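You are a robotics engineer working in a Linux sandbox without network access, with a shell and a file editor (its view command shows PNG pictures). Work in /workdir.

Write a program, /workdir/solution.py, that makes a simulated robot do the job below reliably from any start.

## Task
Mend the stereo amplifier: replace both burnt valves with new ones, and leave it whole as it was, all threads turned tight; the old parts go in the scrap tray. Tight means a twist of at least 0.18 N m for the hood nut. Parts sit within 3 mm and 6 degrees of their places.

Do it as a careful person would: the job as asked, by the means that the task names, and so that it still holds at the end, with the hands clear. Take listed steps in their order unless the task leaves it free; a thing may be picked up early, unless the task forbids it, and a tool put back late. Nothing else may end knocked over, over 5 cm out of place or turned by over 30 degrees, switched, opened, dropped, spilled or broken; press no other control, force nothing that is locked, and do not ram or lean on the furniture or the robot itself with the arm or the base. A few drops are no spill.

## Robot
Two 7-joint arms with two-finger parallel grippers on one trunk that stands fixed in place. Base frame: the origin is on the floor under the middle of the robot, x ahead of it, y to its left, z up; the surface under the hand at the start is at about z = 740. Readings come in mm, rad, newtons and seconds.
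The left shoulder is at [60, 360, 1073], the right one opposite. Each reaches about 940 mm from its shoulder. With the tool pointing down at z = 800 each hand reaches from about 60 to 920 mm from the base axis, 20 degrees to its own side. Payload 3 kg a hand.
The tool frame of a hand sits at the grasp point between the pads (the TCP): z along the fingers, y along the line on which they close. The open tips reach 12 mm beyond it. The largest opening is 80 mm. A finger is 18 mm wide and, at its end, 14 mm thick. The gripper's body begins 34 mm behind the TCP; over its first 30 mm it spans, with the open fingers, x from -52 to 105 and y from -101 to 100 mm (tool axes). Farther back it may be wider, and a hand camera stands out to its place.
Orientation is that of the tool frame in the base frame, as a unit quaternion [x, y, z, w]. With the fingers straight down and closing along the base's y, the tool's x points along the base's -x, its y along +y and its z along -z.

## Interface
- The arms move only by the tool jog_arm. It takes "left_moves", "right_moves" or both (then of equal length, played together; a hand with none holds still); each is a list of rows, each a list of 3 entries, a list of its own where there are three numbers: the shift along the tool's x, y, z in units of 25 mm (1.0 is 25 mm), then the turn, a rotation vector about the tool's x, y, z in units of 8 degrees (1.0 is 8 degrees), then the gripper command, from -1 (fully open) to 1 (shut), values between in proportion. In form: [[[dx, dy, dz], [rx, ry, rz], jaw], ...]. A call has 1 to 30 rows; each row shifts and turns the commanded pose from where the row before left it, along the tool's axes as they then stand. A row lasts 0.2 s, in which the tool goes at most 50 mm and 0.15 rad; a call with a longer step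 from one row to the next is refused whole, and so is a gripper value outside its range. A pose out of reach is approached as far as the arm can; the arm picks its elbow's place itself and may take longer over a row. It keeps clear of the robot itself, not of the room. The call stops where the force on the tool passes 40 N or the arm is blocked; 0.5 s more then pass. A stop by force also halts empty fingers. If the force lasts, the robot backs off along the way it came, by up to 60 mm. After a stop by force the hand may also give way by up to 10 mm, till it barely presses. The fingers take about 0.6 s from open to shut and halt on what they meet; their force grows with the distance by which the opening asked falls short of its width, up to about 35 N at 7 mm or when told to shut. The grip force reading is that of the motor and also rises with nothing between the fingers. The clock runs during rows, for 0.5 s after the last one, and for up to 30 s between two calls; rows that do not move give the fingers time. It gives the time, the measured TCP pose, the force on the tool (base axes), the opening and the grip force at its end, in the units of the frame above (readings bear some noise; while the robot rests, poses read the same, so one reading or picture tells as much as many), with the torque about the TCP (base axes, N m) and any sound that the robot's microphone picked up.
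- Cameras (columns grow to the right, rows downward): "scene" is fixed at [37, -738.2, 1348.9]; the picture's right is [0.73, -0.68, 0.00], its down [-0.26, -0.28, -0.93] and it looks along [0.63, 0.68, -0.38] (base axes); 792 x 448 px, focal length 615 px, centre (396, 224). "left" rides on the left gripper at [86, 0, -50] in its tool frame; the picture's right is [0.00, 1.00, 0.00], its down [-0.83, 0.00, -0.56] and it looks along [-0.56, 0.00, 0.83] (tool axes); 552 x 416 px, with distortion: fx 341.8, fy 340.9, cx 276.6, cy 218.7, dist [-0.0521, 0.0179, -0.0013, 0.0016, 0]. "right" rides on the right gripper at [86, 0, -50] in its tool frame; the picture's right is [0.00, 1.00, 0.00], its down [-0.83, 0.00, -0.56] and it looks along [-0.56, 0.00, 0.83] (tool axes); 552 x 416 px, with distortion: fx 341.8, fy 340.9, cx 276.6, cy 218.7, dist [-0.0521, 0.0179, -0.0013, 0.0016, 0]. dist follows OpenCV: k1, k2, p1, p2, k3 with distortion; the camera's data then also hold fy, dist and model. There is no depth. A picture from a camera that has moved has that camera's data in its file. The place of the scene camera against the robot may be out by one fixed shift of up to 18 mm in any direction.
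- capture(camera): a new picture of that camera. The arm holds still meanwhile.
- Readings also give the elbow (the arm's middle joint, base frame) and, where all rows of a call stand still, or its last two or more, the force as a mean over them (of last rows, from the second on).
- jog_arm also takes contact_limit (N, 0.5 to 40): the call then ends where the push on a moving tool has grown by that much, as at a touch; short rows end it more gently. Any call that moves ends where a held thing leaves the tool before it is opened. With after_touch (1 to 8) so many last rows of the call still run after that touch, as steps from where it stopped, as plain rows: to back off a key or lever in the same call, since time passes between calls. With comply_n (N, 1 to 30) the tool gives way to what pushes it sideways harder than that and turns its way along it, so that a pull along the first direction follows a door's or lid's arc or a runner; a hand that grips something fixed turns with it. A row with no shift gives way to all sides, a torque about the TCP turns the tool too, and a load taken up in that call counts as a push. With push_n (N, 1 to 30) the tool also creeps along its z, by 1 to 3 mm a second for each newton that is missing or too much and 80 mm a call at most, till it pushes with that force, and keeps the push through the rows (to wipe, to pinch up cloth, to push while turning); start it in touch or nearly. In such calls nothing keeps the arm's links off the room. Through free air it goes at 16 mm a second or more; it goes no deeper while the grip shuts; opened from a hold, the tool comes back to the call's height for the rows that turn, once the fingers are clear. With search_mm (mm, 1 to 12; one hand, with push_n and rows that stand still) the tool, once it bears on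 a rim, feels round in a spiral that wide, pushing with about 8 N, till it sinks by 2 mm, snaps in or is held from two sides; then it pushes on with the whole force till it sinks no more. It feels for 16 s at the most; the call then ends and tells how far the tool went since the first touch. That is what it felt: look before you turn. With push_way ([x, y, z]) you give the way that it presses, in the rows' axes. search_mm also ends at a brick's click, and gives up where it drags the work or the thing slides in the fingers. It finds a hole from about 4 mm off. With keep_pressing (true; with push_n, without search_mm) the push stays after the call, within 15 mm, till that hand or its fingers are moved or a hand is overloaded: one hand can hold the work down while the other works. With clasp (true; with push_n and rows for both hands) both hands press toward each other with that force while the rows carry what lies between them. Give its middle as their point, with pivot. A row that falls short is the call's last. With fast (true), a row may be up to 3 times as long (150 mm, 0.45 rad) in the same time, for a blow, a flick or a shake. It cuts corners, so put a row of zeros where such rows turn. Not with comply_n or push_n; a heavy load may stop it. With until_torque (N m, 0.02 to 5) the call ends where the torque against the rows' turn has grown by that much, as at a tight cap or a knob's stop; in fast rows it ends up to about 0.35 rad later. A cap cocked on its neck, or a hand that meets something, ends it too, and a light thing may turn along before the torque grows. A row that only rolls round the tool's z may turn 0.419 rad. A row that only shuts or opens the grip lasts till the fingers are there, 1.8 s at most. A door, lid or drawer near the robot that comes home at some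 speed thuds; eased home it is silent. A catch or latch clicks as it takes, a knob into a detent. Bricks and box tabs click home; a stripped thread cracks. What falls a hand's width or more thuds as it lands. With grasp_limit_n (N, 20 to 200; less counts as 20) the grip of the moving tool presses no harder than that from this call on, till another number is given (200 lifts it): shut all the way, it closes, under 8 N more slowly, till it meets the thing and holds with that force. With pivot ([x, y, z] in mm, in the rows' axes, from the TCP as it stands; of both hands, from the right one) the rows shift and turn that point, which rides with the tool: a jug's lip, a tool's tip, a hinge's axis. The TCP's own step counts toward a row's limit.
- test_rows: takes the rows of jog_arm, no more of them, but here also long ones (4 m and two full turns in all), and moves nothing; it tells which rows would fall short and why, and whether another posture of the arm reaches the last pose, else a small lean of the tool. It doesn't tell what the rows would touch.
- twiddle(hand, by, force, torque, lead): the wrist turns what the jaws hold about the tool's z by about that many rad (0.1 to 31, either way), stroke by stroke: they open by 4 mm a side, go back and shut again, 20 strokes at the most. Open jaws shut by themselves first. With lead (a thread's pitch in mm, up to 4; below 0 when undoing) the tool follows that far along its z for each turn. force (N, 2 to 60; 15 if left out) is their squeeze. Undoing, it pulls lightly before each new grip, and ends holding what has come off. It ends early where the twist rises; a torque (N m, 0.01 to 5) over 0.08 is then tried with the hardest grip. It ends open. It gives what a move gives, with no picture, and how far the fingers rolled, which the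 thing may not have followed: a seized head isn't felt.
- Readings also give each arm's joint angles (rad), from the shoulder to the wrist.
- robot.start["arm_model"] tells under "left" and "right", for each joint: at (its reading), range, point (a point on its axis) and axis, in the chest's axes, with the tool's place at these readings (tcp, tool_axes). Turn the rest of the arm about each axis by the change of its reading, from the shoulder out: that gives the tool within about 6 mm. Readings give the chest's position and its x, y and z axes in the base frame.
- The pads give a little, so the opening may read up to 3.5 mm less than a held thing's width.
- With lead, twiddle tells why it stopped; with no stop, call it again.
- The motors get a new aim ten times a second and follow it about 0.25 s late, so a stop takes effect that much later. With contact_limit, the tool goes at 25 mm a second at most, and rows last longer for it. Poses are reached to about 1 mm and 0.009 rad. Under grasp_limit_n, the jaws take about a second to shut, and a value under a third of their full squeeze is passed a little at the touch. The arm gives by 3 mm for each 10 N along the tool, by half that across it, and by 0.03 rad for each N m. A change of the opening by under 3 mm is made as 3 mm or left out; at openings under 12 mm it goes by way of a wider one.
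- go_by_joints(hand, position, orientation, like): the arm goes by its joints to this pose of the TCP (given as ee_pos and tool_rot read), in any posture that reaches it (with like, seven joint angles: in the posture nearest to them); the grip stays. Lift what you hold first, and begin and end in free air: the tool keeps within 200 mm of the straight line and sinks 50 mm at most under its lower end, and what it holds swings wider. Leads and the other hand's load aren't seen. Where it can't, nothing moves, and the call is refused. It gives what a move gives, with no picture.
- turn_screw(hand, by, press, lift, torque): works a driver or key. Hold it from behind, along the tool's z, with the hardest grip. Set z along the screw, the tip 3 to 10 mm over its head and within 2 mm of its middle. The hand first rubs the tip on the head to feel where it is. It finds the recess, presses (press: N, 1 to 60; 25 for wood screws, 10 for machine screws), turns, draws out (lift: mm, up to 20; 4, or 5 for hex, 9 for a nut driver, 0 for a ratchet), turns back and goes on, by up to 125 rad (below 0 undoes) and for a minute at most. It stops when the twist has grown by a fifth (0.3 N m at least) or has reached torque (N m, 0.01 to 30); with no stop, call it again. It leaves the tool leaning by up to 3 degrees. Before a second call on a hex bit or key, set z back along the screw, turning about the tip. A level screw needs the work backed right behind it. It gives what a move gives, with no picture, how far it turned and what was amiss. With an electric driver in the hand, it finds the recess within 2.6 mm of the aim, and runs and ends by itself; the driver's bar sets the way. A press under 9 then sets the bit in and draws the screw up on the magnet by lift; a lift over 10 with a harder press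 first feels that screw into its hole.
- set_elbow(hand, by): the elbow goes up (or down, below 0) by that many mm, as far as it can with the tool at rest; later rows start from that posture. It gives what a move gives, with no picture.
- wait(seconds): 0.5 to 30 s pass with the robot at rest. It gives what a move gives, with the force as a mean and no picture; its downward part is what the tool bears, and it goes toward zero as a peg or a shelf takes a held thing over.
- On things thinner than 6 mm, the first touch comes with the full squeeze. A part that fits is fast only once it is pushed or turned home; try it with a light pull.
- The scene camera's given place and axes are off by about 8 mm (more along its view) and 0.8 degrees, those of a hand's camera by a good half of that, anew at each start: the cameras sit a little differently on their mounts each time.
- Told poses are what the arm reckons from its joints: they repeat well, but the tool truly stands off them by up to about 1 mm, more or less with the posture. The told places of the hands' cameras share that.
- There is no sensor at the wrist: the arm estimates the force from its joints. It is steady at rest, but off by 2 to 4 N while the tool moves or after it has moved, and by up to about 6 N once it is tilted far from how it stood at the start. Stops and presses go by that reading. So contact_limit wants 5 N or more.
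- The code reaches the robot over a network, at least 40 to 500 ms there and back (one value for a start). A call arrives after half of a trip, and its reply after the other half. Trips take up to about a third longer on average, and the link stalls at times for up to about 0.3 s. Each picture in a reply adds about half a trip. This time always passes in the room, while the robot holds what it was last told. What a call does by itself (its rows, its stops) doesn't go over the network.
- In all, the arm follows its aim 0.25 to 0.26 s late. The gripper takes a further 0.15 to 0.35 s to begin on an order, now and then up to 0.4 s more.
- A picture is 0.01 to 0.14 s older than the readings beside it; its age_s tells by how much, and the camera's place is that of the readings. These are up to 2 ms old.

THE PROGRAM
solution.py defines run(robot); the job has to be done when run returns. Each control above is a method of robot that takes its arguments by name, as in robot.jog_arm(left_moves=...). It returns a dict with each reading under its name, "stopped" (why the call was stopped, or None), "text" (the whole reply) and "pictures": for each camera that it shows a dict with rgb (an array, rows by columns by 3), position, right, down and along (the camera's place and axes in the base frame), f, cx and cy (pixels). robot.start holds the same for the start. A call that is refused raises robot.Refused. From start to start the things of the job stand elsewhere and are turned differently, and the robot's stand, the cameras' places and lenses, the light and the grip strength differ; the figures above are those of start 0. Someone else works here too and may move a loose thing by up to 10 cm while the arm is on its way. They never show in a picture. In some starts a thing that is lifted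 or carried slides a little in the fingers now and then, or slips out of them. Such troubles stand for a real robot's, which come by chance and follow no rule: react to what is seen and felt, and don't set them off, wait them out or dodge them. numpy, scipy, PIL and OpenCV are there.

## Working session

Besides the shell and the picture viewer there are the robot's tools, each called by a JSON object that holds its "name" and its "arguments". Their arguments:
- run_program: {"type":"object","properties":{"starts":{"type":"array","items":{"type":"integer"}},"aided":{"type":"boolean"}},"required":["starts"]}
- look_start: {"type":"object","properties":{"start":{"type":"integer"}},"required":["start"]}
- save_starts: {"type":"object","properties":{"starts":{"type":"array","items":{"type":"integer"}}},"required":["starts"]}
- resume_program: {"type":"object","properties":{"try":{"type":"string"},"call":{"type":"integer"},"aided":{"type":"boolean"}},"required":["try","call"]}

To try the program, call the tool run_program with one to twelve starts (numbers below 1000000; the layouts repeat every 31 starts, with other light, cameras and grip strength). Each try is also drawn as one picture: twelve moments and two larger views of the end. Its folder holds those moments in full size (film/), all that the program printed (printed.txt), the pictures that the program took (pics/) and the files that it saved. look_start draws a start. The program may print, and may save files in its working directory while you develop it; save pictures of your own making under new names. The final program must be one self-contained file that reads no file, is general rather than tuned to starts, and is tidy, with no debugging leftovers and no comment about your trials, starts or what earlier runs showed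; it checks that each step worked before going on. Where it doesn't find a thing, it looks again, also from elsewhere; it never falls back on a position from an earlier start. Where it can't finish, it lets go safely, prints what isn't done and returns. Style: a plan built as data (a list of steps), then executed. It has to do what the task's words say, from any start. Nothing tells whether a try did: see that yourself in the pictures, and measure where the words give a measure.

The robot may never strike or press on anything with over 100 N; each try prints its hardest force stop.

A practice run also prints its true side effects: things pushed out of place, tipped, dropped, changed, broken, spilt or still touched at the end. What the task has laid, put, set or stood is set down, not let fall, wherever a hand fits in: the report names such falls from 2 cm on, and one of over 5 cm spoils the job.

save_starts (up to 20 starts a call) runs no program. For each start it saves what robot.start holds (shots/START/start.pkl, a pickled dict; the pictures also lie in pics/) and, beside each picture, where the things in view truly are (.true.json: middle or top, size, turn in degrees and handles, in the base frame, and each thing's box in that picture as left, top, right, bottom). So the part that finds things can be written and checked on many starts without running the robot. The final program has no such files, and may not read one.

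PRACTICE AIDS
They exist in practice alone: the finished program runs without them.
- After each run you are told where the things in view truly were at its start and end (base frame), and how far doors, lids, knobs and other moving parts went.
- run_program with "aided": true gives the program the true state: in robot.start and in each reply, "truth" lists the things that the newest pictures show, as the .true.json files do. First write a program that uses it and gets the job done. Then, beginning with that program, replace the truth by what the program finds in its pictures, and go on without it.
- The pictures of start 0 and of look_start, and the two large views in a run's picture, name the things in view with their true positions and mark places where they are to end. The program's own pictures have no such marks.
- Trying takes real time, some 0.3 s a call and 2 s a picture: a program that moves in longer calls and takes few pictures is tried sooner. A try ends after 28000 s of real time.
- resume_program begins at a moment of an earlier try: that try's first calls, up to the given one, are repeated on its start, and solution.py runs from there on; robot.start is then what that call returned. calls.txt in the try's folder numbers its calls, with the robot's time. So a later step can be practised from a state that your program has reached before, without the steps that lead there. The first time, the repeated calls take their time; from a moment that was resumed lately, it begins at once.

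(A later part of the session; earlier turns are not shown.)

View /workdir/v/m1.png

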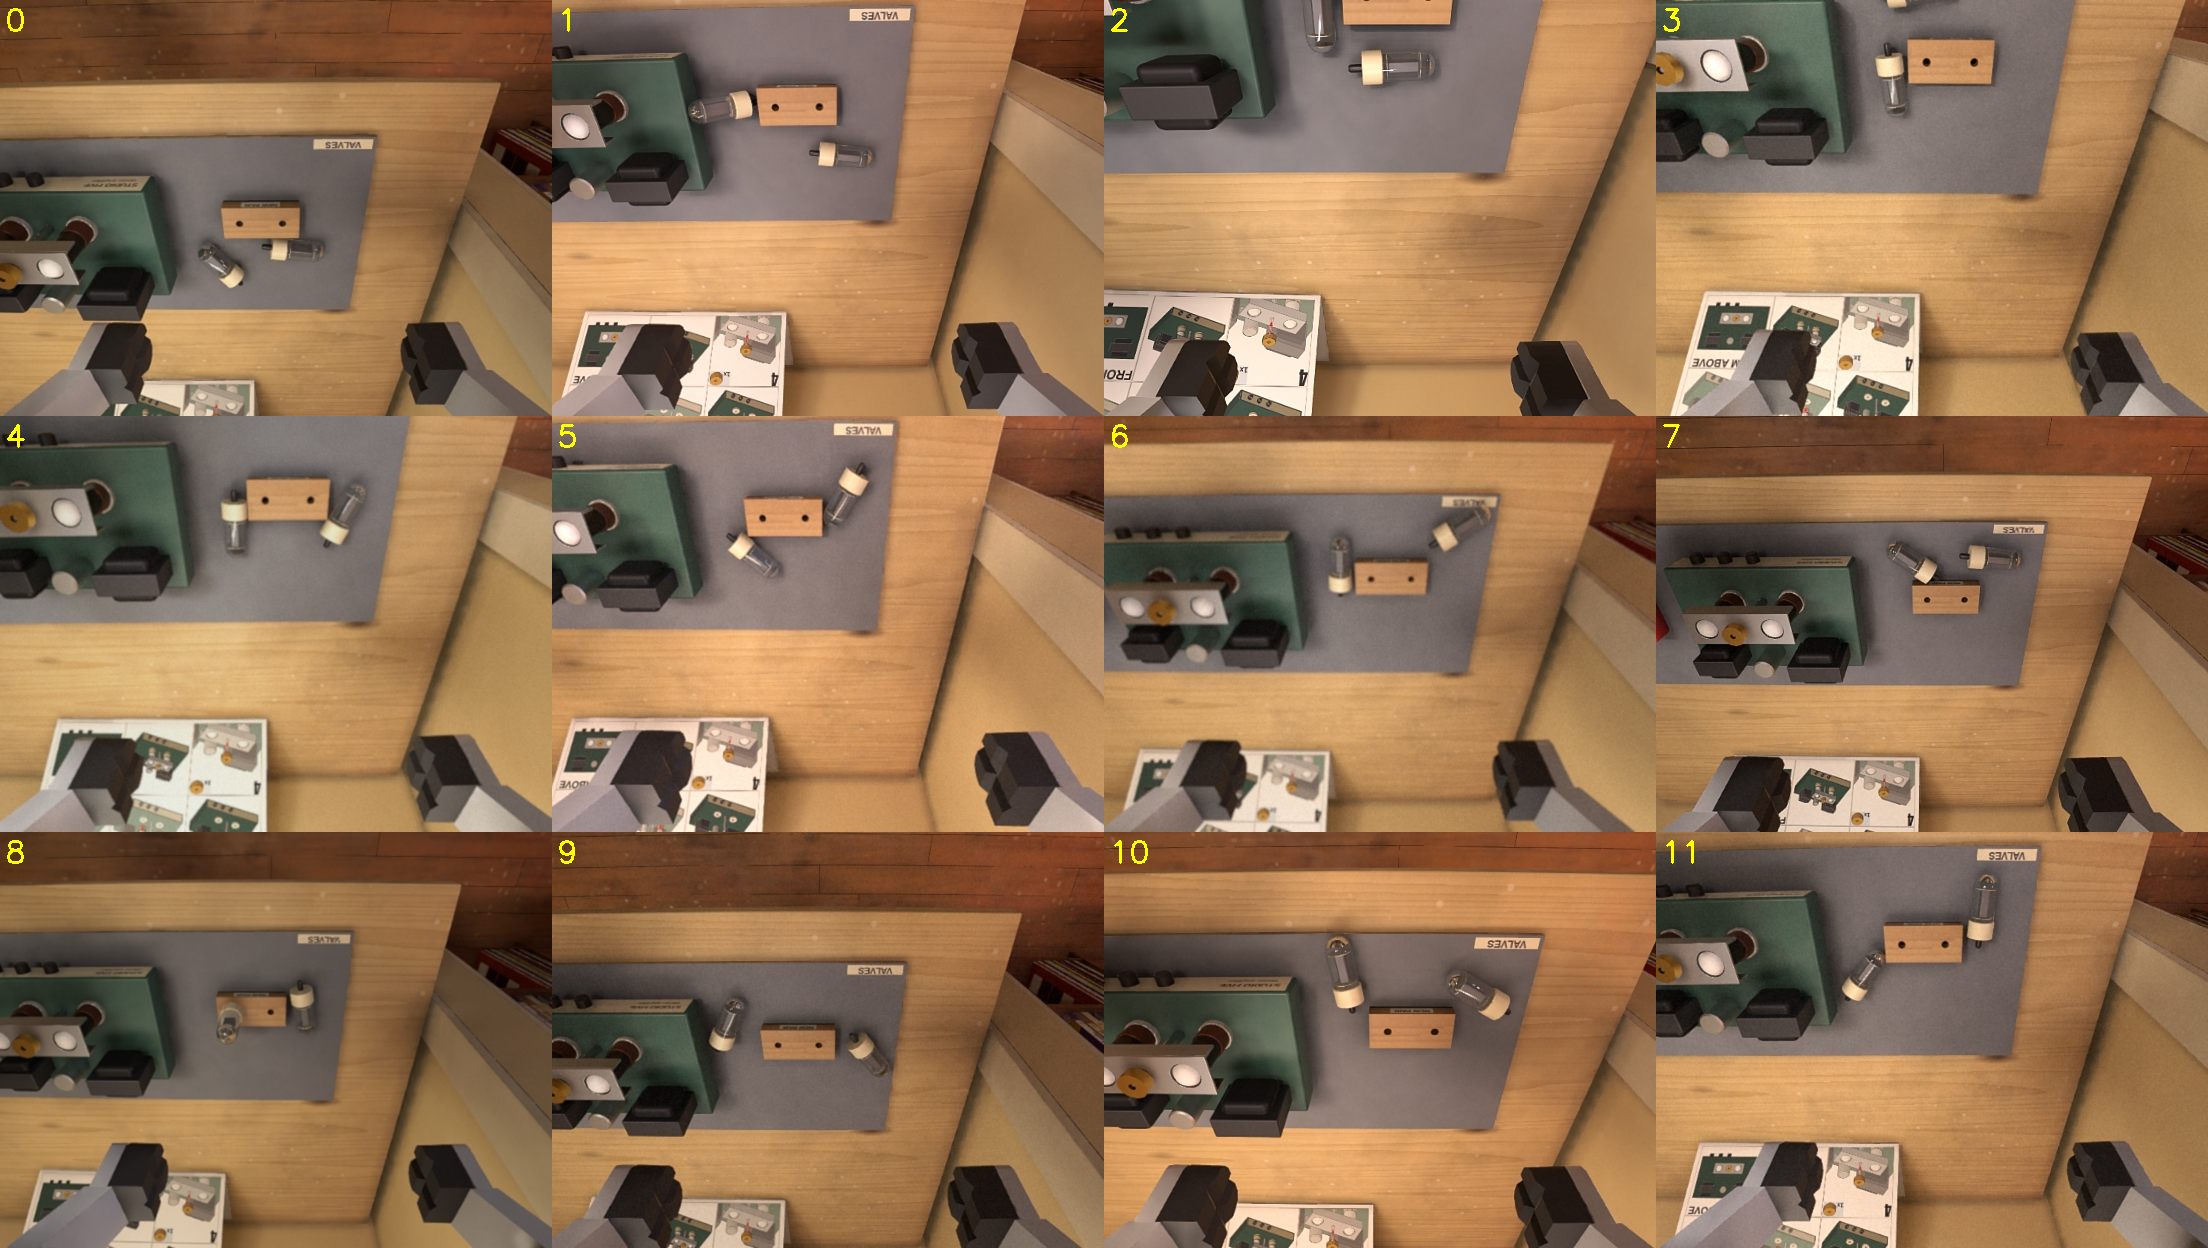

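View /workdir/v/m2.png

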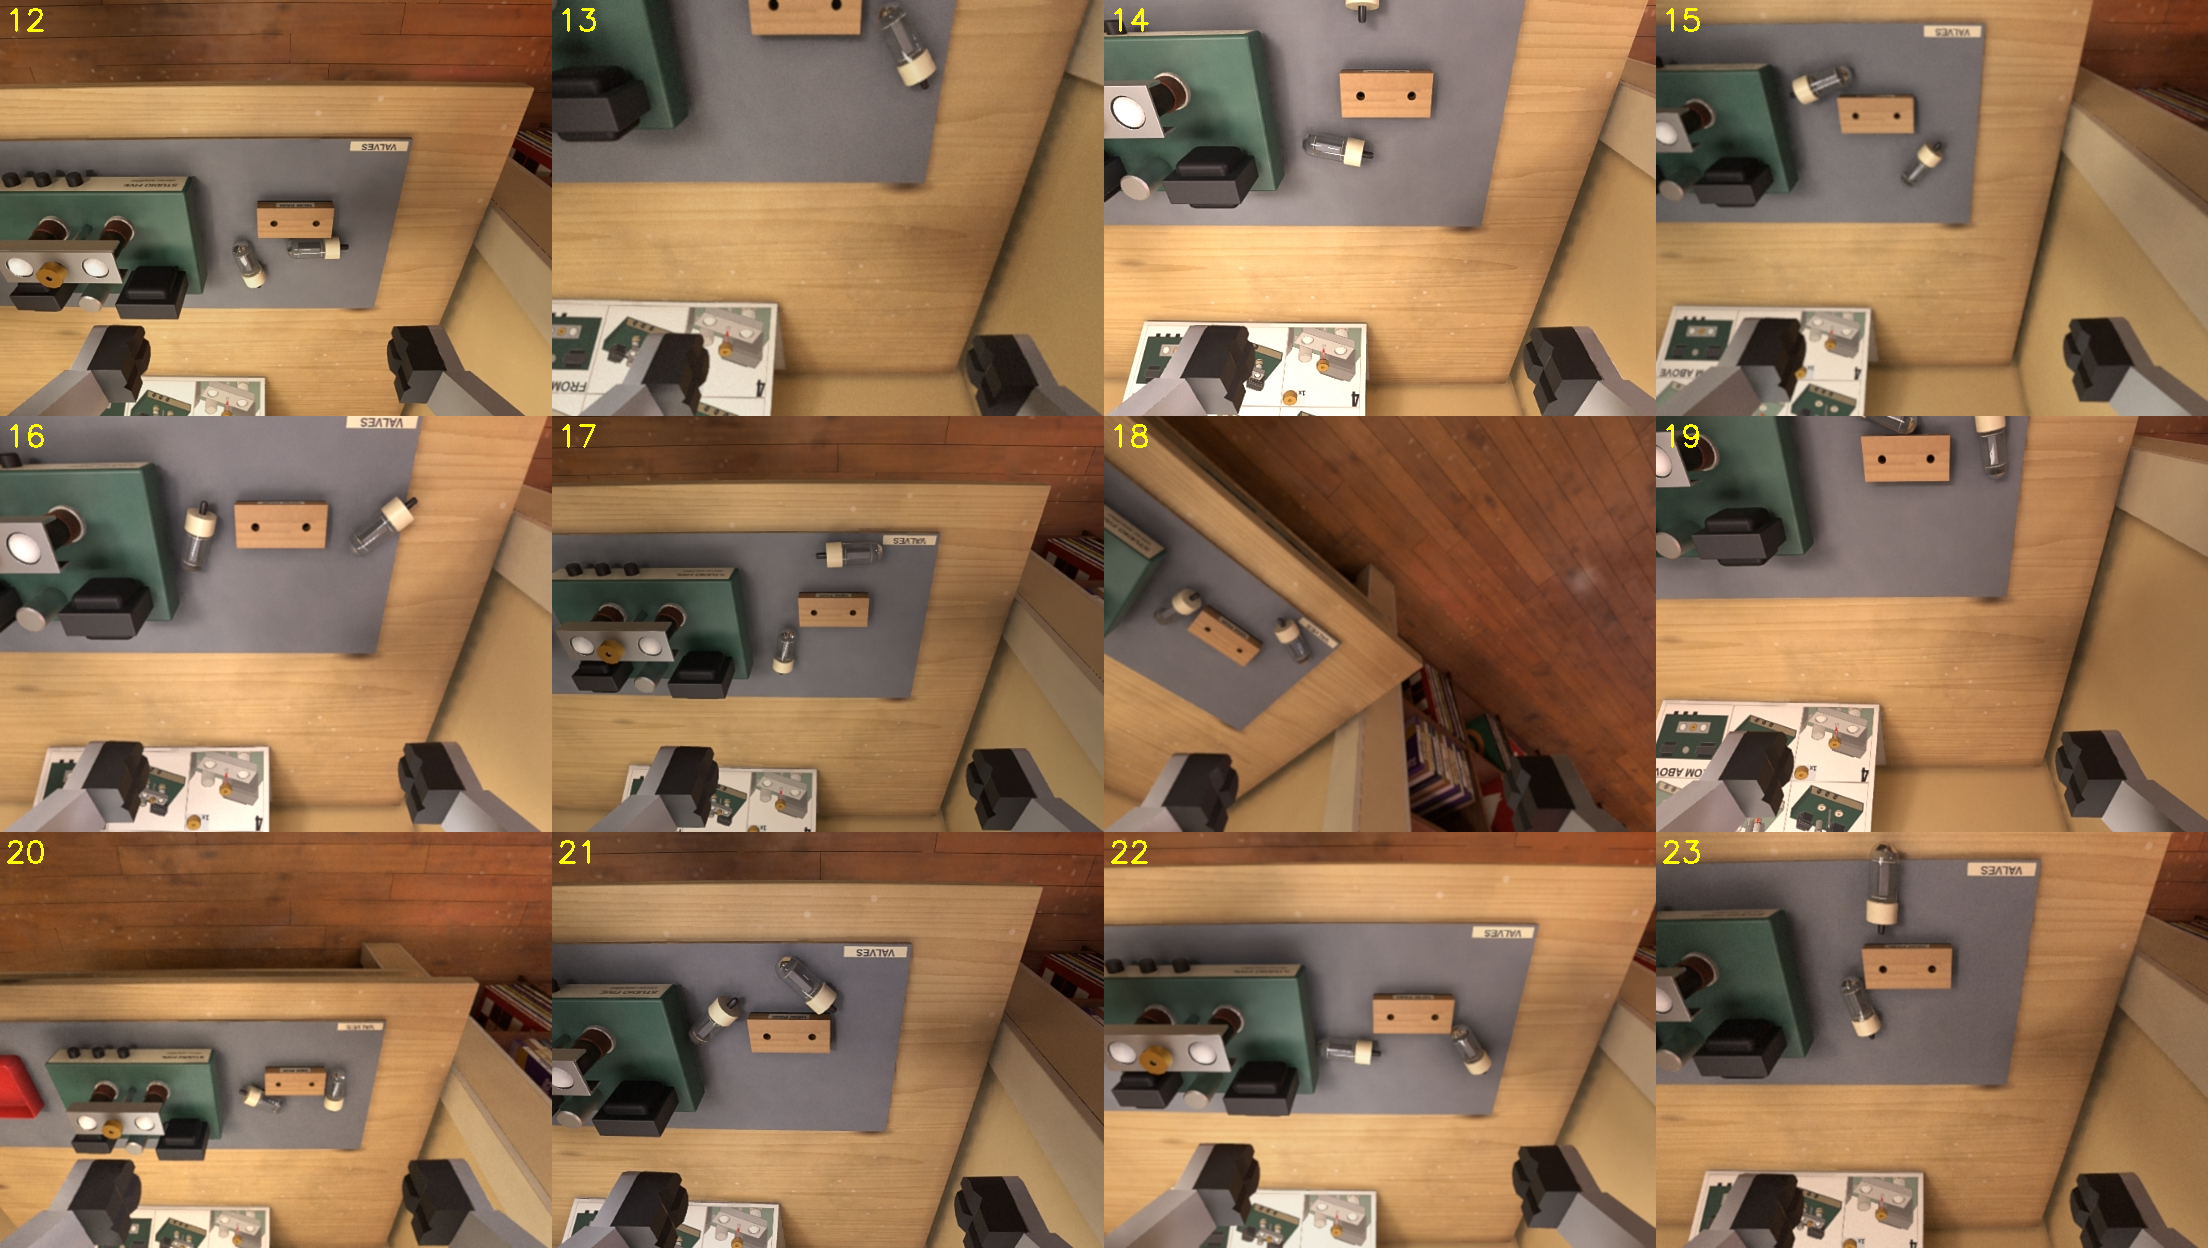

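View /workdir/v/m3.png

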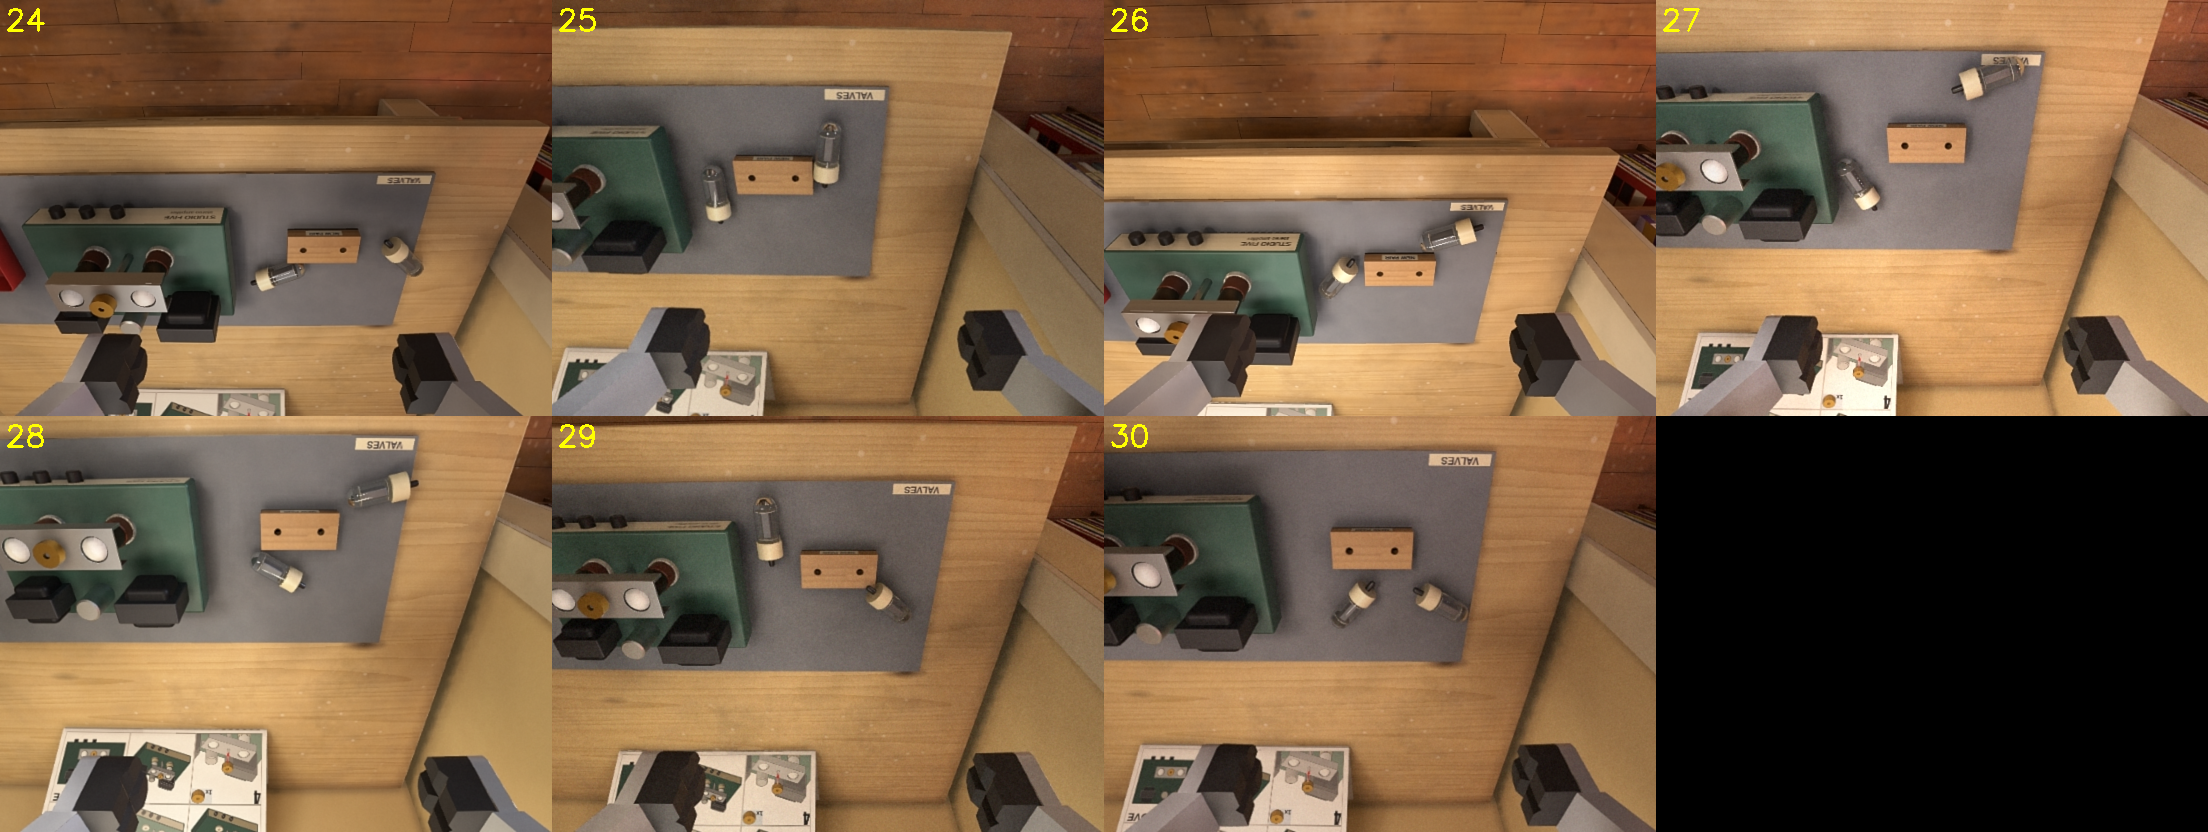

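```bash
cd /workdir; python3 -c "
import numpy as np, cv2
ims=[]
for s in (1,14,18,20,26,29):
    im=cv2.imread(f'shots/{s}/pics/000_scene.png'); cv2.putText(im,str(s),(5,30),0,1,(0,255,255),2); ims.append(im)
cv2.imwrite(f'v/a.png',np.vstack([np.hstack(ims[i:i+2]) for i in range(0,len(ims),2)]))
import pickle
for s in (1,18,20):
    d=pickle.load(open(f'shots/{s}/start.pkl','rb'))
    print(d['text']); print({k:v for k,v in d['pictures']['left'].items() if k!='rgb'})
"
```

```text
time_s: 0.0
left_ee_pos: [627.2, 199.7, 1153.2]
left_tool_rot: [-0.001, 1.0, 0.0, 0.0]
left_ft_force: [0.0, 0.0, 0.0]
left_wrist_torque: [0.0, 0.0, 0.0]
left_width: 80.0
left_gripper_force: 0.1
left_joint angles: [0.195, 0.086, 0.084, 1.749, -0.007, 1.306, 0.281]
left_elbow: [165.0, 332.1, 1381.1]
right_ee_pos: [548.7, -279.7, 1099.6]
right_tool_rot: [0.0, 1.0, 0.0, 0.0]
right_ft_force: [0.0, 0.0, 0.0]
right_wrist_torque: [0.0, 0.0, 0.0]
right_width: 80.0
right_gripper_force: 0.1
right_joint angles: [0.086, -0.178, 0.073, 2.197, 0.016, 1.122, 0.152]
right_elbow: [83.9, -352.1, 1399.2]
chest position: [0.2, -0.1, 1072.9]
chest axes: [[1.0, 0.0004, 0.0], [-0.0004, 1.0, 0.0], [0.0, 0.0, 1.0]]
{'position': array([ 542. ,  199.9, 1204. ]), 'right': array([-7.e-04,  1.e+00, -0.e+00]), 'down': array([8.262e-01, 5.000e-04, 5.634e-01]), 'along': array([ 5.634e-01,  3.000e-04, -8.262e-01]), 'f': 341.8, 'cx': 276.6, 'cy': 218.7, 'fy': 340.9, 'dist': array([-0.0521,  0.0179, -0.0013,  0.0016,  0.    ]), 'model': 'radial', 'age_s': 0.021}
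time_s: 0.0
left_ee_pos: [485.0, -16.5, 1141.5]
left_tool_rot: [0.0, 1.0, 0.0, 0.0]
left_ft_force: [0.0, 0.0, 0.0]
left_wrist_torque: [0.0, 0.0, 0.0]
left_width: 79.9
left_gripper_force: 0.0
left_joint angles: [0.6, 0.021, 0.126, 1.861, -0.002, 1.26, 0.728]
left_elbow: [126.9, 301.8, 1387.0]
right_ee_pos: [365.8, -410.9, 1105.6]
right_tool_rot: [0.0, 1.0, 0.0, 0.0]
right_ft_force: [0.0, 0.0, 0.0]
right_wrist_torque: [0.0, 0.0, 0.0]
right_width: 79.9
right_gripper_force: 0.0
right_joint angles: [-0.124, -0.799, -0.037, 2.683, -0.026, 1.258, -0.14]
right_elbow: [-107.9, -342.0, 1352.1]
chest position: [0.0, -0.3, 1073.1]
chest axes: [[1.0, 0.0, 0.0], [0.0, 1.0, 0.0], [0.0, 0.0, 1.0]]
{'position': array([ 399.6,  -17. , 1192.8]), 'right': array([-1.e-04,  1.e+00,  4.e-04]), 'down': array([ 8.268e-01, -2.000e-04,  5.624e-01]), 'along': array([ 5.624e-01,  4.000e-04, -8.268e-01]), 'f': 341.8, 'cx': 276.6, 'cy': 218.7, 'fy': 340.9, 'dist': array([-0.0521,  0.0179, -0.0013,  0.0016,  0.    ]), 'model': 'radial', 'age_s': 0.032}
time_s: 0.0
left_ee_pos: [485.7, 230.4, 1158.5]
left_tool_rot: [0.0, 1.0, 0.0, -0.001]
left_ft_force: [0.0, 0.0, 0.0]
left_wrist_torque: [0.0, 0.0, 0.0]
left_width: 80.0
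left_gripper_force: 0.1
left_joint angles: [0.124, -0.365, 0.15, 2.224, 0.056, 1.281, 0.248]
left_elbow: [22.1, 352.1, 1397.1]
right_ee_pos: [476.5, -224.9, 1092.9]
right_tool_rot: [-0.001, 1.0, 0.0, 0.0]
right_ft_force: [0.0, 0.0, 0.0]
right_wrist_torque: [0.0, 0.0, 0.0]
right_width: 80.0
right_gripper_force: 0.2
right_joint angles: [0.157, -0.353, 0.143, 2.384, 0.056, 1.108, 0.267]
right_elbow: [26.0, -352.9, 1398.1]
chest position: [-0.2, -0.0, 1073.1]
chest axes: [[1.0, 0.0004, 0.0], [-0.0004, 1.0, 0.0], [0.0, 0.0, 1.0]]
{'position': array([ 400.9,  230.2, 1209.8]), 'right': array([ 1.0e-04,  1.0e+00, -2.2e-03]), 'down': array([0.8291, 0.0012, 0.5591]), 'along': array([ 0.5591, -0.0019, -0.8291]), 'f': 341.8, 'cx': 276.6, 'cy': 218.7, 'fy': 340.9, 'dist': array([-0.0521,  0.0179, -0.0013,  0.0016,  0.    ]), 'model': 'radial', 'age_s': 0.042}
```

View /workdir/v/a.png

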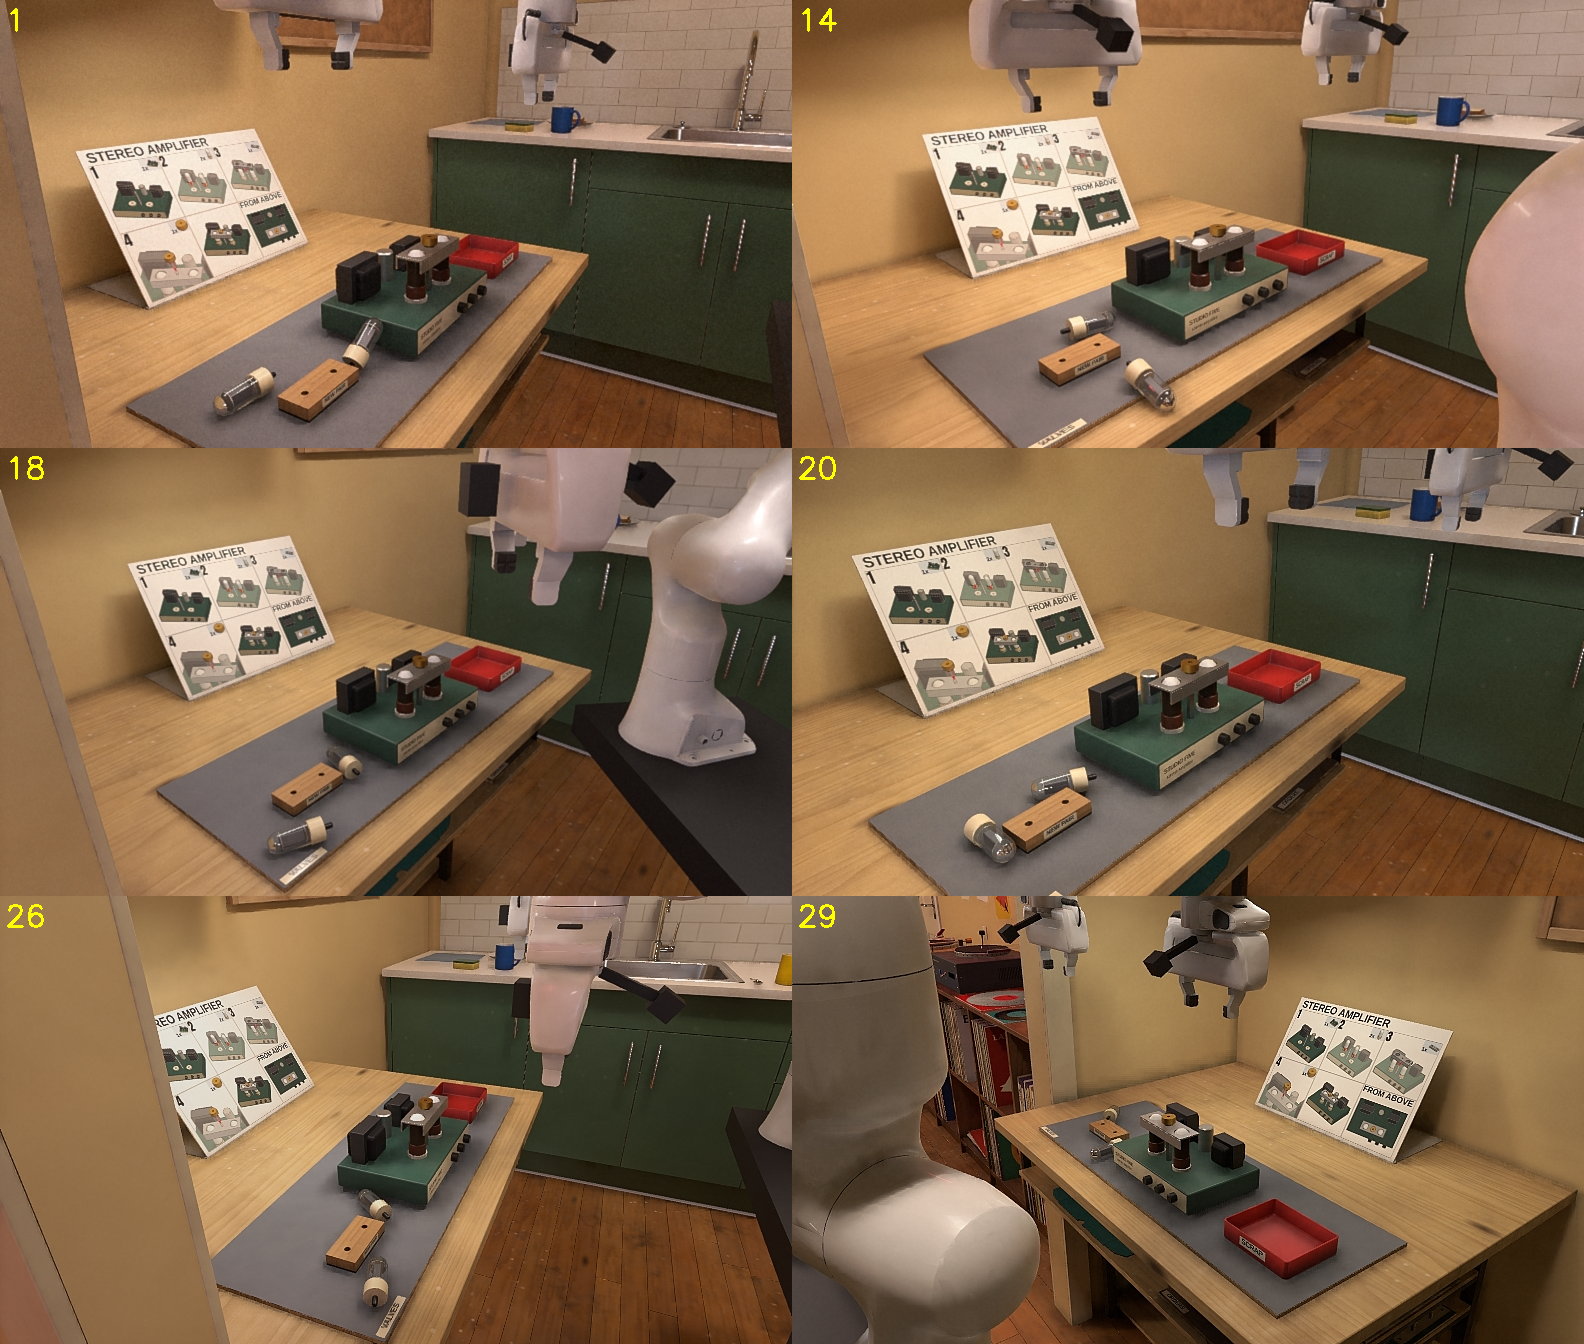

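```bash
mkdir -p /workdir/dev; cd /workdir; cat > dev/base.py <<'EOF'
import numpy as np, cv2, json, pickle
from scipy.spatial.transform import Rotation as Rot
np.set_printoptions(precision=2, suppress=True, linewidth=160)
DOWN = np.diag([-1.0, 1.0, -1.0])
def rz(a): return Rot.from_euler('z', a, degrees=True).as_matrix()
def ry(a): return Rot.from_euler('y', a, degrees=True).as_matrix()
def rx(a): return Rot.from_euler('x', a, degrees=True).as_matrix()
def V(*a): return np.array(a, float)
def unit(v): v=np.asarray(v,float); return v/np.linalg.norm(v)
CAM_P=V(86,0,-50); CAM_R=np.array([[0,1,0],[-0.8266,0,-0.5628],[-0.5628,0,0.8266]]).T
class Bot:
    def __init__(s, robot):
        s.r=robot; s.last=robot.start; s.truth=robot.start.get('truth')
        s.jaw={h:1-robot.start[h+'_width']/40 for h in ('left','right')}
        s.jaw={h:float(np.clip(j,-1,1)) for h,j in s.jaw.items()}
    def call(s,name,**k):
        r=getattr(s.r,name)(**k)
        if 'left_ee_pos' in r: s.last=r
        if r.get('truth'): s.truth=r['truth']
        return r
    def pose(s,h): return np.array(s.last[h+'_ee_pos'],float), Rot.from_quat(s.last[h+'_tool_rot']).as_matrix()
    def rows(s,h,p,R,step=40,rstep=0.13,start=None):
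        p0,R0=start or s.pose(h)
        rv=Rot.from_matrix(R0.T@R).as_rotvec()
        n=max(1,int(np.ceil(max(np.linalg.norm(p-p0)/step,np.linalg.norm(rv)/rstep))))
        out=[];Rc=R0
        for i in range(n):
            out.append([list(Rc.T@(p-p0)/n/25),list(np.degrees(rv)/n/8),s.jaw[h]])
            Rc=Rc@Rot.from_rotvec(rv/n).as_matrix()
        return out
    def move(s,h,p,R=None,step=40,rstep=0.13,**k):
        p=np.asarray(p,float)
        if R is None: R=s.pose(h)[1]
        rows=s.rows(h,p,R,step,rstep)
        for i in range(0,len(rows),30):
            r=s.call('jog_arm',**{h+'_moves':rows[i:i+30]},**k)
            if r['stopped']: break
        q,Q=s.pose(h)
        print(f"t={r['time_s']} {h} move to {p} err {q-p} rot {np.degrees(Rot.from_matrix(Q@R.T).as_rotvec())} F {r[h+'_ft_force']} T {r[h+'_wrist_torque']} w {r[h+'_width']} g {r[h+'_gripper_force']} stop {r['stopped']}", list(r.get('pictures',{})))
        return r
    def grip(s,h,w,n=1,**k):
        s.jaw[h]=float(np.clip(1-w/40,-1,1))
        r=s.call('jog_arm',**{h+'_moves':[[[0,0,0],[0,0,0],s.jaw[h]]]*n},**k)
        print(f"t={r['time_s']} {h} grip {w} -> w {r[h+'_width']} g {r[h+'_gripper_force']} F {r[h+'_ft_force']} stop {r['stopped']}")
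        return r
    def snap(s,c,name=None):
        r=s.call('capture',camera=c); pic=r['pictures'][c]
        if name:
            cv2.imwrite(name+'.png',pic['rgb'][...,::-1])
            pickle.dump(dict(pic=pic,read={k:v for k,v in r.items() if k!='pictures'}),open(name+'.pkl','wb'))
        return pic
    def thing(s,name):
        T=s.truth['things'] if isinstance(s.truth,dict) else s.truth
        return [t for t in T if t['name']==name]
    def look(s,h,target,dist,R,name=None):
        cam=np.asarray(target)-dist*(R@CAM_R[:,2])
        s.move(h,cam-R@CAM_P,R)
        return s.snap(h,name)
EOF
cat > dev/e1.py <<'EOF'
def run(robot):
    b=Bot(robot)
    print(robot.start.get('truth'))
    print([x for x in dir(robot) if not x.startswith('_')])
    nut=V(604,2,881)
    b.look('left',V(619,230,760),300,DOWN@ry(34),'top0')
    print(b.last['text'])
    b.look('left',V(642,192,764),150,DOWN,'v1a')
    b.move('left',V(600,230,950),DOWN)
    b.look('left',V(545,222,764),150,DOWN,'v2a')
    b.move('left',V(600,230,950),DOWN)
    b.look('left',V(545,222,764),150,rz(90)@DOWN,'v2b')
    b.move('left',V(600,230,950),DOWN)
    b.look('left',V(545,222,764),150,rz(-90)@DOWN,'v2c')
    b.move('left',V(600,300,1050),DOWN)
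    b.look('right',nut,170,DOWN,'n1')
    b.look('right',nut,170,DOWN@ry(34),'n2')
    b.look('right',nut-V(0,0,40),220,DOWN@ry(-25),'n3')
    b.look('right',nut-V(0,0,40),220,rz(90)@DOWN@ry(-25),'n4')
EOF
cat dev/base.py dev/e1.py > solution.py
```

```text
(no output)
```

{"name": "run_program", "arguments": {"starts": [3], "aided": true}}

```text
start 3: the program ran to its end; ended at 35 s after 22 calls; force stops 0; side effects: none; picture: runs/003_start3/film.png
truly, at the start (base frame, mm): valve hood middle [604.0, 2.0, 862.0], turned -90.0 degrees; new valve middle [545.0, 222.0, 764.0], turned 95.0 degrees; new valve middle [642.0, 192.0, 764.0], turned 5.0 degrees; hood nut middle [604.0, 2.0, 881.0], turned -90.0 degrees; burnt valve middle [604.0, 44.0, 834.0], turned -90.0 degrees; burnt valve middle [604.0, -40.0, 834.0], turned -90.0 degrees; scrap top [629.0, -278.0, 752.0], turned -90.0 degrees; scrap tray middle [629.0, -278.0, 765.0], turned -90.0 degrees; valve holder middle [619.0, 262.0, 758.0], turned -90.0 degrees; stereo amplifier middle [632.0, 2.0, 817.0], turned -90.0 degrees; kit board middle [659.0, 2.0, 744.0], turned -90.0 degrees
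truly, at the end (base frame, mm): valve hood middle [604.0, 2.0, 862.0], turned -90.0 degrees; new valve middle [545.0, 222.0, 764.0], turned 95.0 degrees; new valve middle [642.0, 192.0, 764.0], turned 5.0 degrees; hood nut middle [604.0, 2.0, 881.0], turned -90.0 degrees; burnt valve middle [604.0, 44.0, 834.0], turned -90.0 degrees; burnt valve middle [604.0, -40.0, 834.0], turned -90.0 degrees; scrap top [629.0, -278.0, 752.0], turned -90.0 degrees; stereo amplifier middle [632.0, 2.0, 817.0], turned -90.0 degrees; kit board middle [659.0, 2.0, 744.0], turned -90.0 degrees; scrap tray middle [629.0, -278.0, 765.0], turned -90.0 degrees; valve holder middle [619.0, 262.0, 758.0], turned -90.0 degrees; kit board middle [669.0, -213.0, 604.0], turned -90.0 degrees; teal mailer right front ear middle [527.0, 52.0, 601.0], turned to -0.0 degrees (shut 90.0, open 0.0); teal mailer front wall middle [526.0, 187.0, 601.0], turned to 0.0 degrees (shut 90.0, open 0.0)
truly, parts that move: teal mailer front wall turns from 90 (shut) to 0 (open) degrees: 0 at the start, 0 to 0 on the way, 0 at the end; teal mailer left front ear turns from 90 (shut) to 0 (open) degrees: -0 at the start, -0 to -0 on the way, -0 at the end; teal mailer right front ear turns from 90 (shut) to 0 (open) degrees: -0 at the start, -0 to -0 on the way, -0 at the end
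 -0.09, -0.27]
left_width: 79.9
left_gripper_force: 0.0
left_joint angles: [0.127, 0.71, 0.075, 1.246, 0.061, 1.77, 0.192]
left_elbow: [325.1, 320.0, 1258.9]
right_ee_pos: [579.4, -260.6, 1072.8]
right_tool_rot: [-0.001, 1.0, 0.0, 0.001]
right_ft_force: [-1.4, -1.0, 0.5]
right_wrist_torque: [0.2, 0.0, 0.15]
right_width: 79.9
right_gripper_force: 0.1
right_joint angles: [0.103, -0.054, 0.086, 2.129, 0.005, 1.065, 0.185]
right_elbow: [124.1, -346.0, 1393.1]
left joints allow a turn about the tool's z of: [4.189, -2.094]
chest position: [-0.3, -0.2, 1073.0]
chest axes: [[1.0, -0.0001, 0.0005], [0.0001, 1.0, 0.0001], [-0.0005, -0.0001, 1.0]]
t=3.5 left move to [643.58 192.   837.99] err [ 0.72  0.2  -1.19] rot [-0.23  0.11  0.23] F [-0.4, 0.7, 0.0] T [-0.15, -0.06, -0.06] w 79.9 g 0.0 stop None []
t=5.2 left move to [600. 230. 950.] err [-0.8 -0.2 -0.4] rot [ 0.11 -0.11 -0.46] F [0.7, 0.9, -0.9] T [0.18, 0.06, -0.07] w 79.9 g 0.1 stop None []
t=6.6 left move to [546.58 222.   837.99] err [-0.48 -0.4   0.31] rot [0.11 0.   0.11] F [0.4, 0.8, -0.6] T [0.08, 0.15, -0.06] w 79.9 g 0.2 stop None []
t=8.3 left move to [600. 230. 950.] err [1.  1.1 0.3] rot [0.11 0.11 0.23] F [0.0, 0.1, -1.0] T [0.11, 0.08, -0.24] w 79.9 g 0.0 stop None []
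t=11.5 left move to [545.   223.58 837.99] err [ 0.3  -0.68  0.01] rot [0.   0.16 0.  ] F [-0.5, 0.9, -0.2] T [0.02, 0.02, -0.03] w 79.9 g 0.0 stop None []
t=15.0 left move to [600. 230. 950.] err [-0.2 -0.5  0.4] rot [ 0.11 -0.34 -0.34] F [0.5, -0.7, -1.6] T [-0.08, 0.12, -0.08] w 79.9 g 0.1 stop None []
t=18.2 left move to [545.   220.42 837.99] err [-0.6  -0.82  0.51] rot [-0.32 -0.   -0.  ] F [1.0, 0.7, 0.2] T [0.03, 0.28, -0.11] w 79.9 g 0.1 stop None []
t=21.7 left move to [ 600.  300. 1050.] err [-0.1  0.4 -0.4] rot [-0.23  0.11  0.23] F [-0.1, 0.3, -1.6] T [-0.06, -0.18, -0.17] w 79.9 g 0.1 stop None []
t=24.7 right move to [594.32   2.   971.52] err [ 0.68 -1.7   0.88] rot [0.   0.   0.11] F [-0.4, -0.3, -1.5] T [0.03, 0.12, 0.21] w 79.9 g 0.0 stop None []
t=26.9 right move to [646.6    2.   961.46] err [-1.3  -0.4  -0.76] rot [ 0.04 -0.03 -0.25] F [1.0, -1.4, -1.0] T [0.16, 0.3, 0.11] w 79.9 g 0.0 stop None []
t=30.5 right move to [514.     2.   944.52] err [ 1.4   1.4  -0.82] rot [ 0.05  0.04 -0.22] F [-2.3, 0.4, 0.7] T [-0.15, -0.18, 0.1] w 79.9 g 0.1 stop None []
t=34.9 right move to [604.   -88.   944.52] err [-0.2   0.5   0.88] rot [-0.01  0.23  0.47] F [0.3, -0.7, 0.9] T [0.11, 0.21, 0.16] w 79.9 g 0.0 stop None []
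```

```bash
cd /workdir; ls runs/003_start3 runs/003_start3/*/; head -c 3500 runs/003_start3/printed.txt; cat runs/003_start3/calls.txt | head -8; cat > dev/mont.py <<'EOF'
import sys, cv2, numpy as np
# usage: mont.py out cols scale files...
out,cols,sc=sys.argv[1],int(sys.argv[2]),float(sys.argv[3])
ims=[]
for f in sys.argv[4:]:
    crop=None
    if '@' in f: f,c=f.split('@'); crop=[int(x) for x in c.split(',')]
    im=cv2.imread(f)
    if im is None: print('missing',f); continue
    if crop: im=im[crop[1]:crop[3],crop[0]:crop[2]]
    im=cv2.resize(im,None,fx=sc,fy=sc,interpolation=cv2.INTER_CUBIC if sc>1 else cv2.INTER_AREA)
    p=f.split('/'); cv2.putText(im,(p[1].split('_')[-1]+' ' if len(p)>2 else '')+p[-1][:-4],(4,14),0,0.5,(0,255,255),1); ims.append(im)
H=max(i.shape[0] for i in ims);W=max(i.shape[1] for i in ims)
ims=[cv2.copyMakeBorder(i,0,H-i.shape[0],0,W-i.shape[1],0) for i in ims]
while len(ims)%cols: ims.append(ims[0]*0)
cv2.imwrite(out,np.vstack([np.hstack(ims[i:i+cols]) for i in range(0,len(ims),cols)]))
EOF
D=$(dirname $(find runs/003_start3 -name top0.png)); python3 dev/mont.py v/a.png 3 1.1 $D/top0.png $D/v1a.png $D/v2a.png $D/v2b.png $D/v2c.png $D/n1.png $D/n2.png $D/n3.png $D/n4.png
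```

```text
runs/003_start3:
calls.txt
film
film.png
n1.pkl
n1.png
n2.pkl
n2.png
n3.pkl
n3.png
n4.pkl
n4.png
pics
printed.txt
solution.py
top0.pkl
top0.png
v1a.pkl
v1a.png
v2a.pkl
v2a.png
v2b.pkl
v2b.png
v2c.pkl
v2c.png

runs/003_start3/film/:
00_0s.png
01_5s.png
02_5s.png
03_12s.png
04_12s.png
05_18s.png
06_18s.png
07_25s.png
08_25s.png
09_30s.png
10_30s.png
11_35s.png

runs/003_start3/pics/:
000_left.json
000_left.png
000_right.json
000_right.png
000_scene.json
000_scene.png
002_left.json
002_left.png
004_left.json
004_left.png
008_left.json
008_left.png
012_left.json
012_left.png
016_left.json
016_left.png
020_right.json
020_right.png
022_right.json
022_right.png
025_right.json
025_right.png
027_right.json
027_right.png
[{'name': 'valve hood', 'centre': [604.0, 2.0, 862.0], 'size': [132.0, 44.0, 21.0], 'yaw': -90.0, 'tilt': 0, 'foot_top_z': [852.0, 873.0]}, {'name': 'new valve', 'centre': [545.0, 222.0, 764.0], 'size': [32.0, 32.0, 88.0], 'yaw': 95.0, 'tilt': 92, 'foot_top_z': [746.0, 781.0]}, {'name': 'new valve', 'centre': [642.0, 192.0, 764.0], 'size': [32.0, 32.0, 88.0], 'yaw': 5.0, 'tilt': 92, 'foot_top_z': [746.0, 781.0]}, {'name': 'hood nut', 'centre': [604.0, 2.0, 881.0], 'size': [27.0, 27.0, 16.0], 'yaw': -90.0, 'tilt': 0, 'foot_top_z': [873.0, 889.0]}, {'name': 'burnt valve', 'centre': [604.0, 44.0, 834.0], 'size': [32.0, 32.0, 88.0], 'yaw': -90.0, 'tilt': 0, 'foot_top_z': [790.0, 878.0]}, {'name': 'burnt valve', 'centre': [604.0, -40.0, 834.0], 'size': [32.0, 32.0, 88.0], 'yaw': -90.0, 'tilt': 0, 'foot_top_z': [790.0, 878.0]}, {'name': 'scrap', 'top': [629.0, -278.0, 752.0], 'size': [144.0, 114.0], 'yaw': -90.0}, {'name': 'scrap tray', 'centre': [629.0, -278.0, 765.0], 'size': [150.0, 120.0, 35.0], 'yaw': -90.0, 'tilt': 0, 'foot_top_z': [748.0, 783.0]}, {'name':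 'valve holder', 'centre': [619.0, 262.0, 758.0], 'size': [100.0, 48.0, 20.0], 'yaw': -90.0, 'tilt': 0, 'foot_top_z': [748.0, 768.0]}, {'name': 'stereo amplifier', 'centre': [632.0, 2.0, 817.0], 'size': [260.0, 183.0, 138.0], 'yaw': -90.0, 'tilt': 0, 'foot_top_z': [748.0, 886.0]}, {'name': 'kit board', 'centre': [659.0, 2.0, 744.0], 'size': [800.0, 300.0, 8.0], 'yaw': -90.0, 'tilt': 0, 'foot_top_z': [740.0, 748.0]}]
['Refused', 'start']
t=1.6 left move to [661.03 230.   970.46] err [-0.13 -0.8   1.54] rot [ 0.11 -0.03 -0.03] F [-0.1, 0.0, 0.0] T [-0.19, -0.09, -0.27] w 79.9 g 0.0 stop None []
time_s: 1.6
left_ee_pos: [660.9, 229.2, 972.0]
left_tool_rot: [0.0, 0.956, 0.001, -0.292]
left_ft_force: [-0.1, 0.0, 0.0]
left_wrist_torque: [-0.19, -0.09, -0.27]
left_width: 79.9
left_gripper_force: 0.0
left_joint angles: [0.127, 0.71, 0.075, 1.246, 0.061, 1.77, 0.192]
left_elbow: [325.1, 320.0, 1258.9]
right_ee_pos: [579.4, -260.6, 1072.8]
right_tool_rot: [-0.001, 1.0, 0.0, 0.001]
right_ft_force: [-1.4, -1.0, 0.5]
right_wrist_torque: [0.2, 0.0, 0.15]
right_width: 79.9
right_gripper_force: 0.1
right_joint angles: [0.103, -0.054, 0.086, 2.129, 0.005, 1.065, 0.185]
right_elbow: [124.1, -346.0, 1393.1]
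left joints allow a turn about the tool's z of: [4.189, -2.094]
chest position: [-0.3, -0.2, 1073.0]
chest axes: [[1.0, -0.0001, 0.0005], [0.0001, 1.0, 0.0001], [-0.0005, -0.0001, 1.0]]
t=3.5 left move to [643.58 192.   837.99] err [ 0.72  0.2  -1.19] rot [-0.23  0.11  0.23] F [-0.4, 0.7, 0.0] T [-0.15, -0.06, -0.06] w 79.9 g 0.0 stop None []
t=5.2 left move to [600. 230. 950.] err [-0.8 -0.2 -0.4] rot [ 0.11 -0.11 -0.46] F [0.7, 0.9, -0.9] T [0.18, 0.06, -0.07] w 79.9 g 0.1 stop None []
t=6.6 left move to [546.58 222.   837.99] err [-0.48 -0.4   0.31] rot [0.11 0.   0.11] F [0.4, 0.8, -0.6] T [0.08, 0.15, -0.06] w 79.9 g 0.2 stop None []
t=8.3 left move to [600. 230. 950.] err [1.  1.1 0.3] rot [0.11 0.11 0.23] F [0.0, 0.1, -1.0] T [0.11, 0.08, -0.24] w 79.9 g 0.0 stop None []
t=11.5 left move to [545.   223.58 837.99] err [ 0.3  -0.68  0.01] rot [0.   0.16 0.  ] F [-0.5, 0.9, -0.2] T [0.02, 0.02, -0.03] w 79.9 g 0.0 stop None []
t=15.0 left move to [600. 230. 950.] err [-0.2 -0.5  0.4] rot [ 0.11 -0.34 -0.34] F [0.5, -0.7, -1.6] T [-0.08, 0.12, -0.08] w 79.9 g 0.1 stop None []
t=18.2 left move to [545.   220.42 837.99] err [-0.6  -0.82  0.51] rot [-0.32 -0.   -0.  ] F [1.0, 0.7, 0.2] T [0.03, 0.28,1 1.6 s jog_arm
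2 1.7 s capture
3 3.5 s jog_arm
4 3.6 s capture
5 5.2 s jog_arm
6 6.6 s jog_arm
7 6.8 s capture
8 8.3 s jog_arm
```

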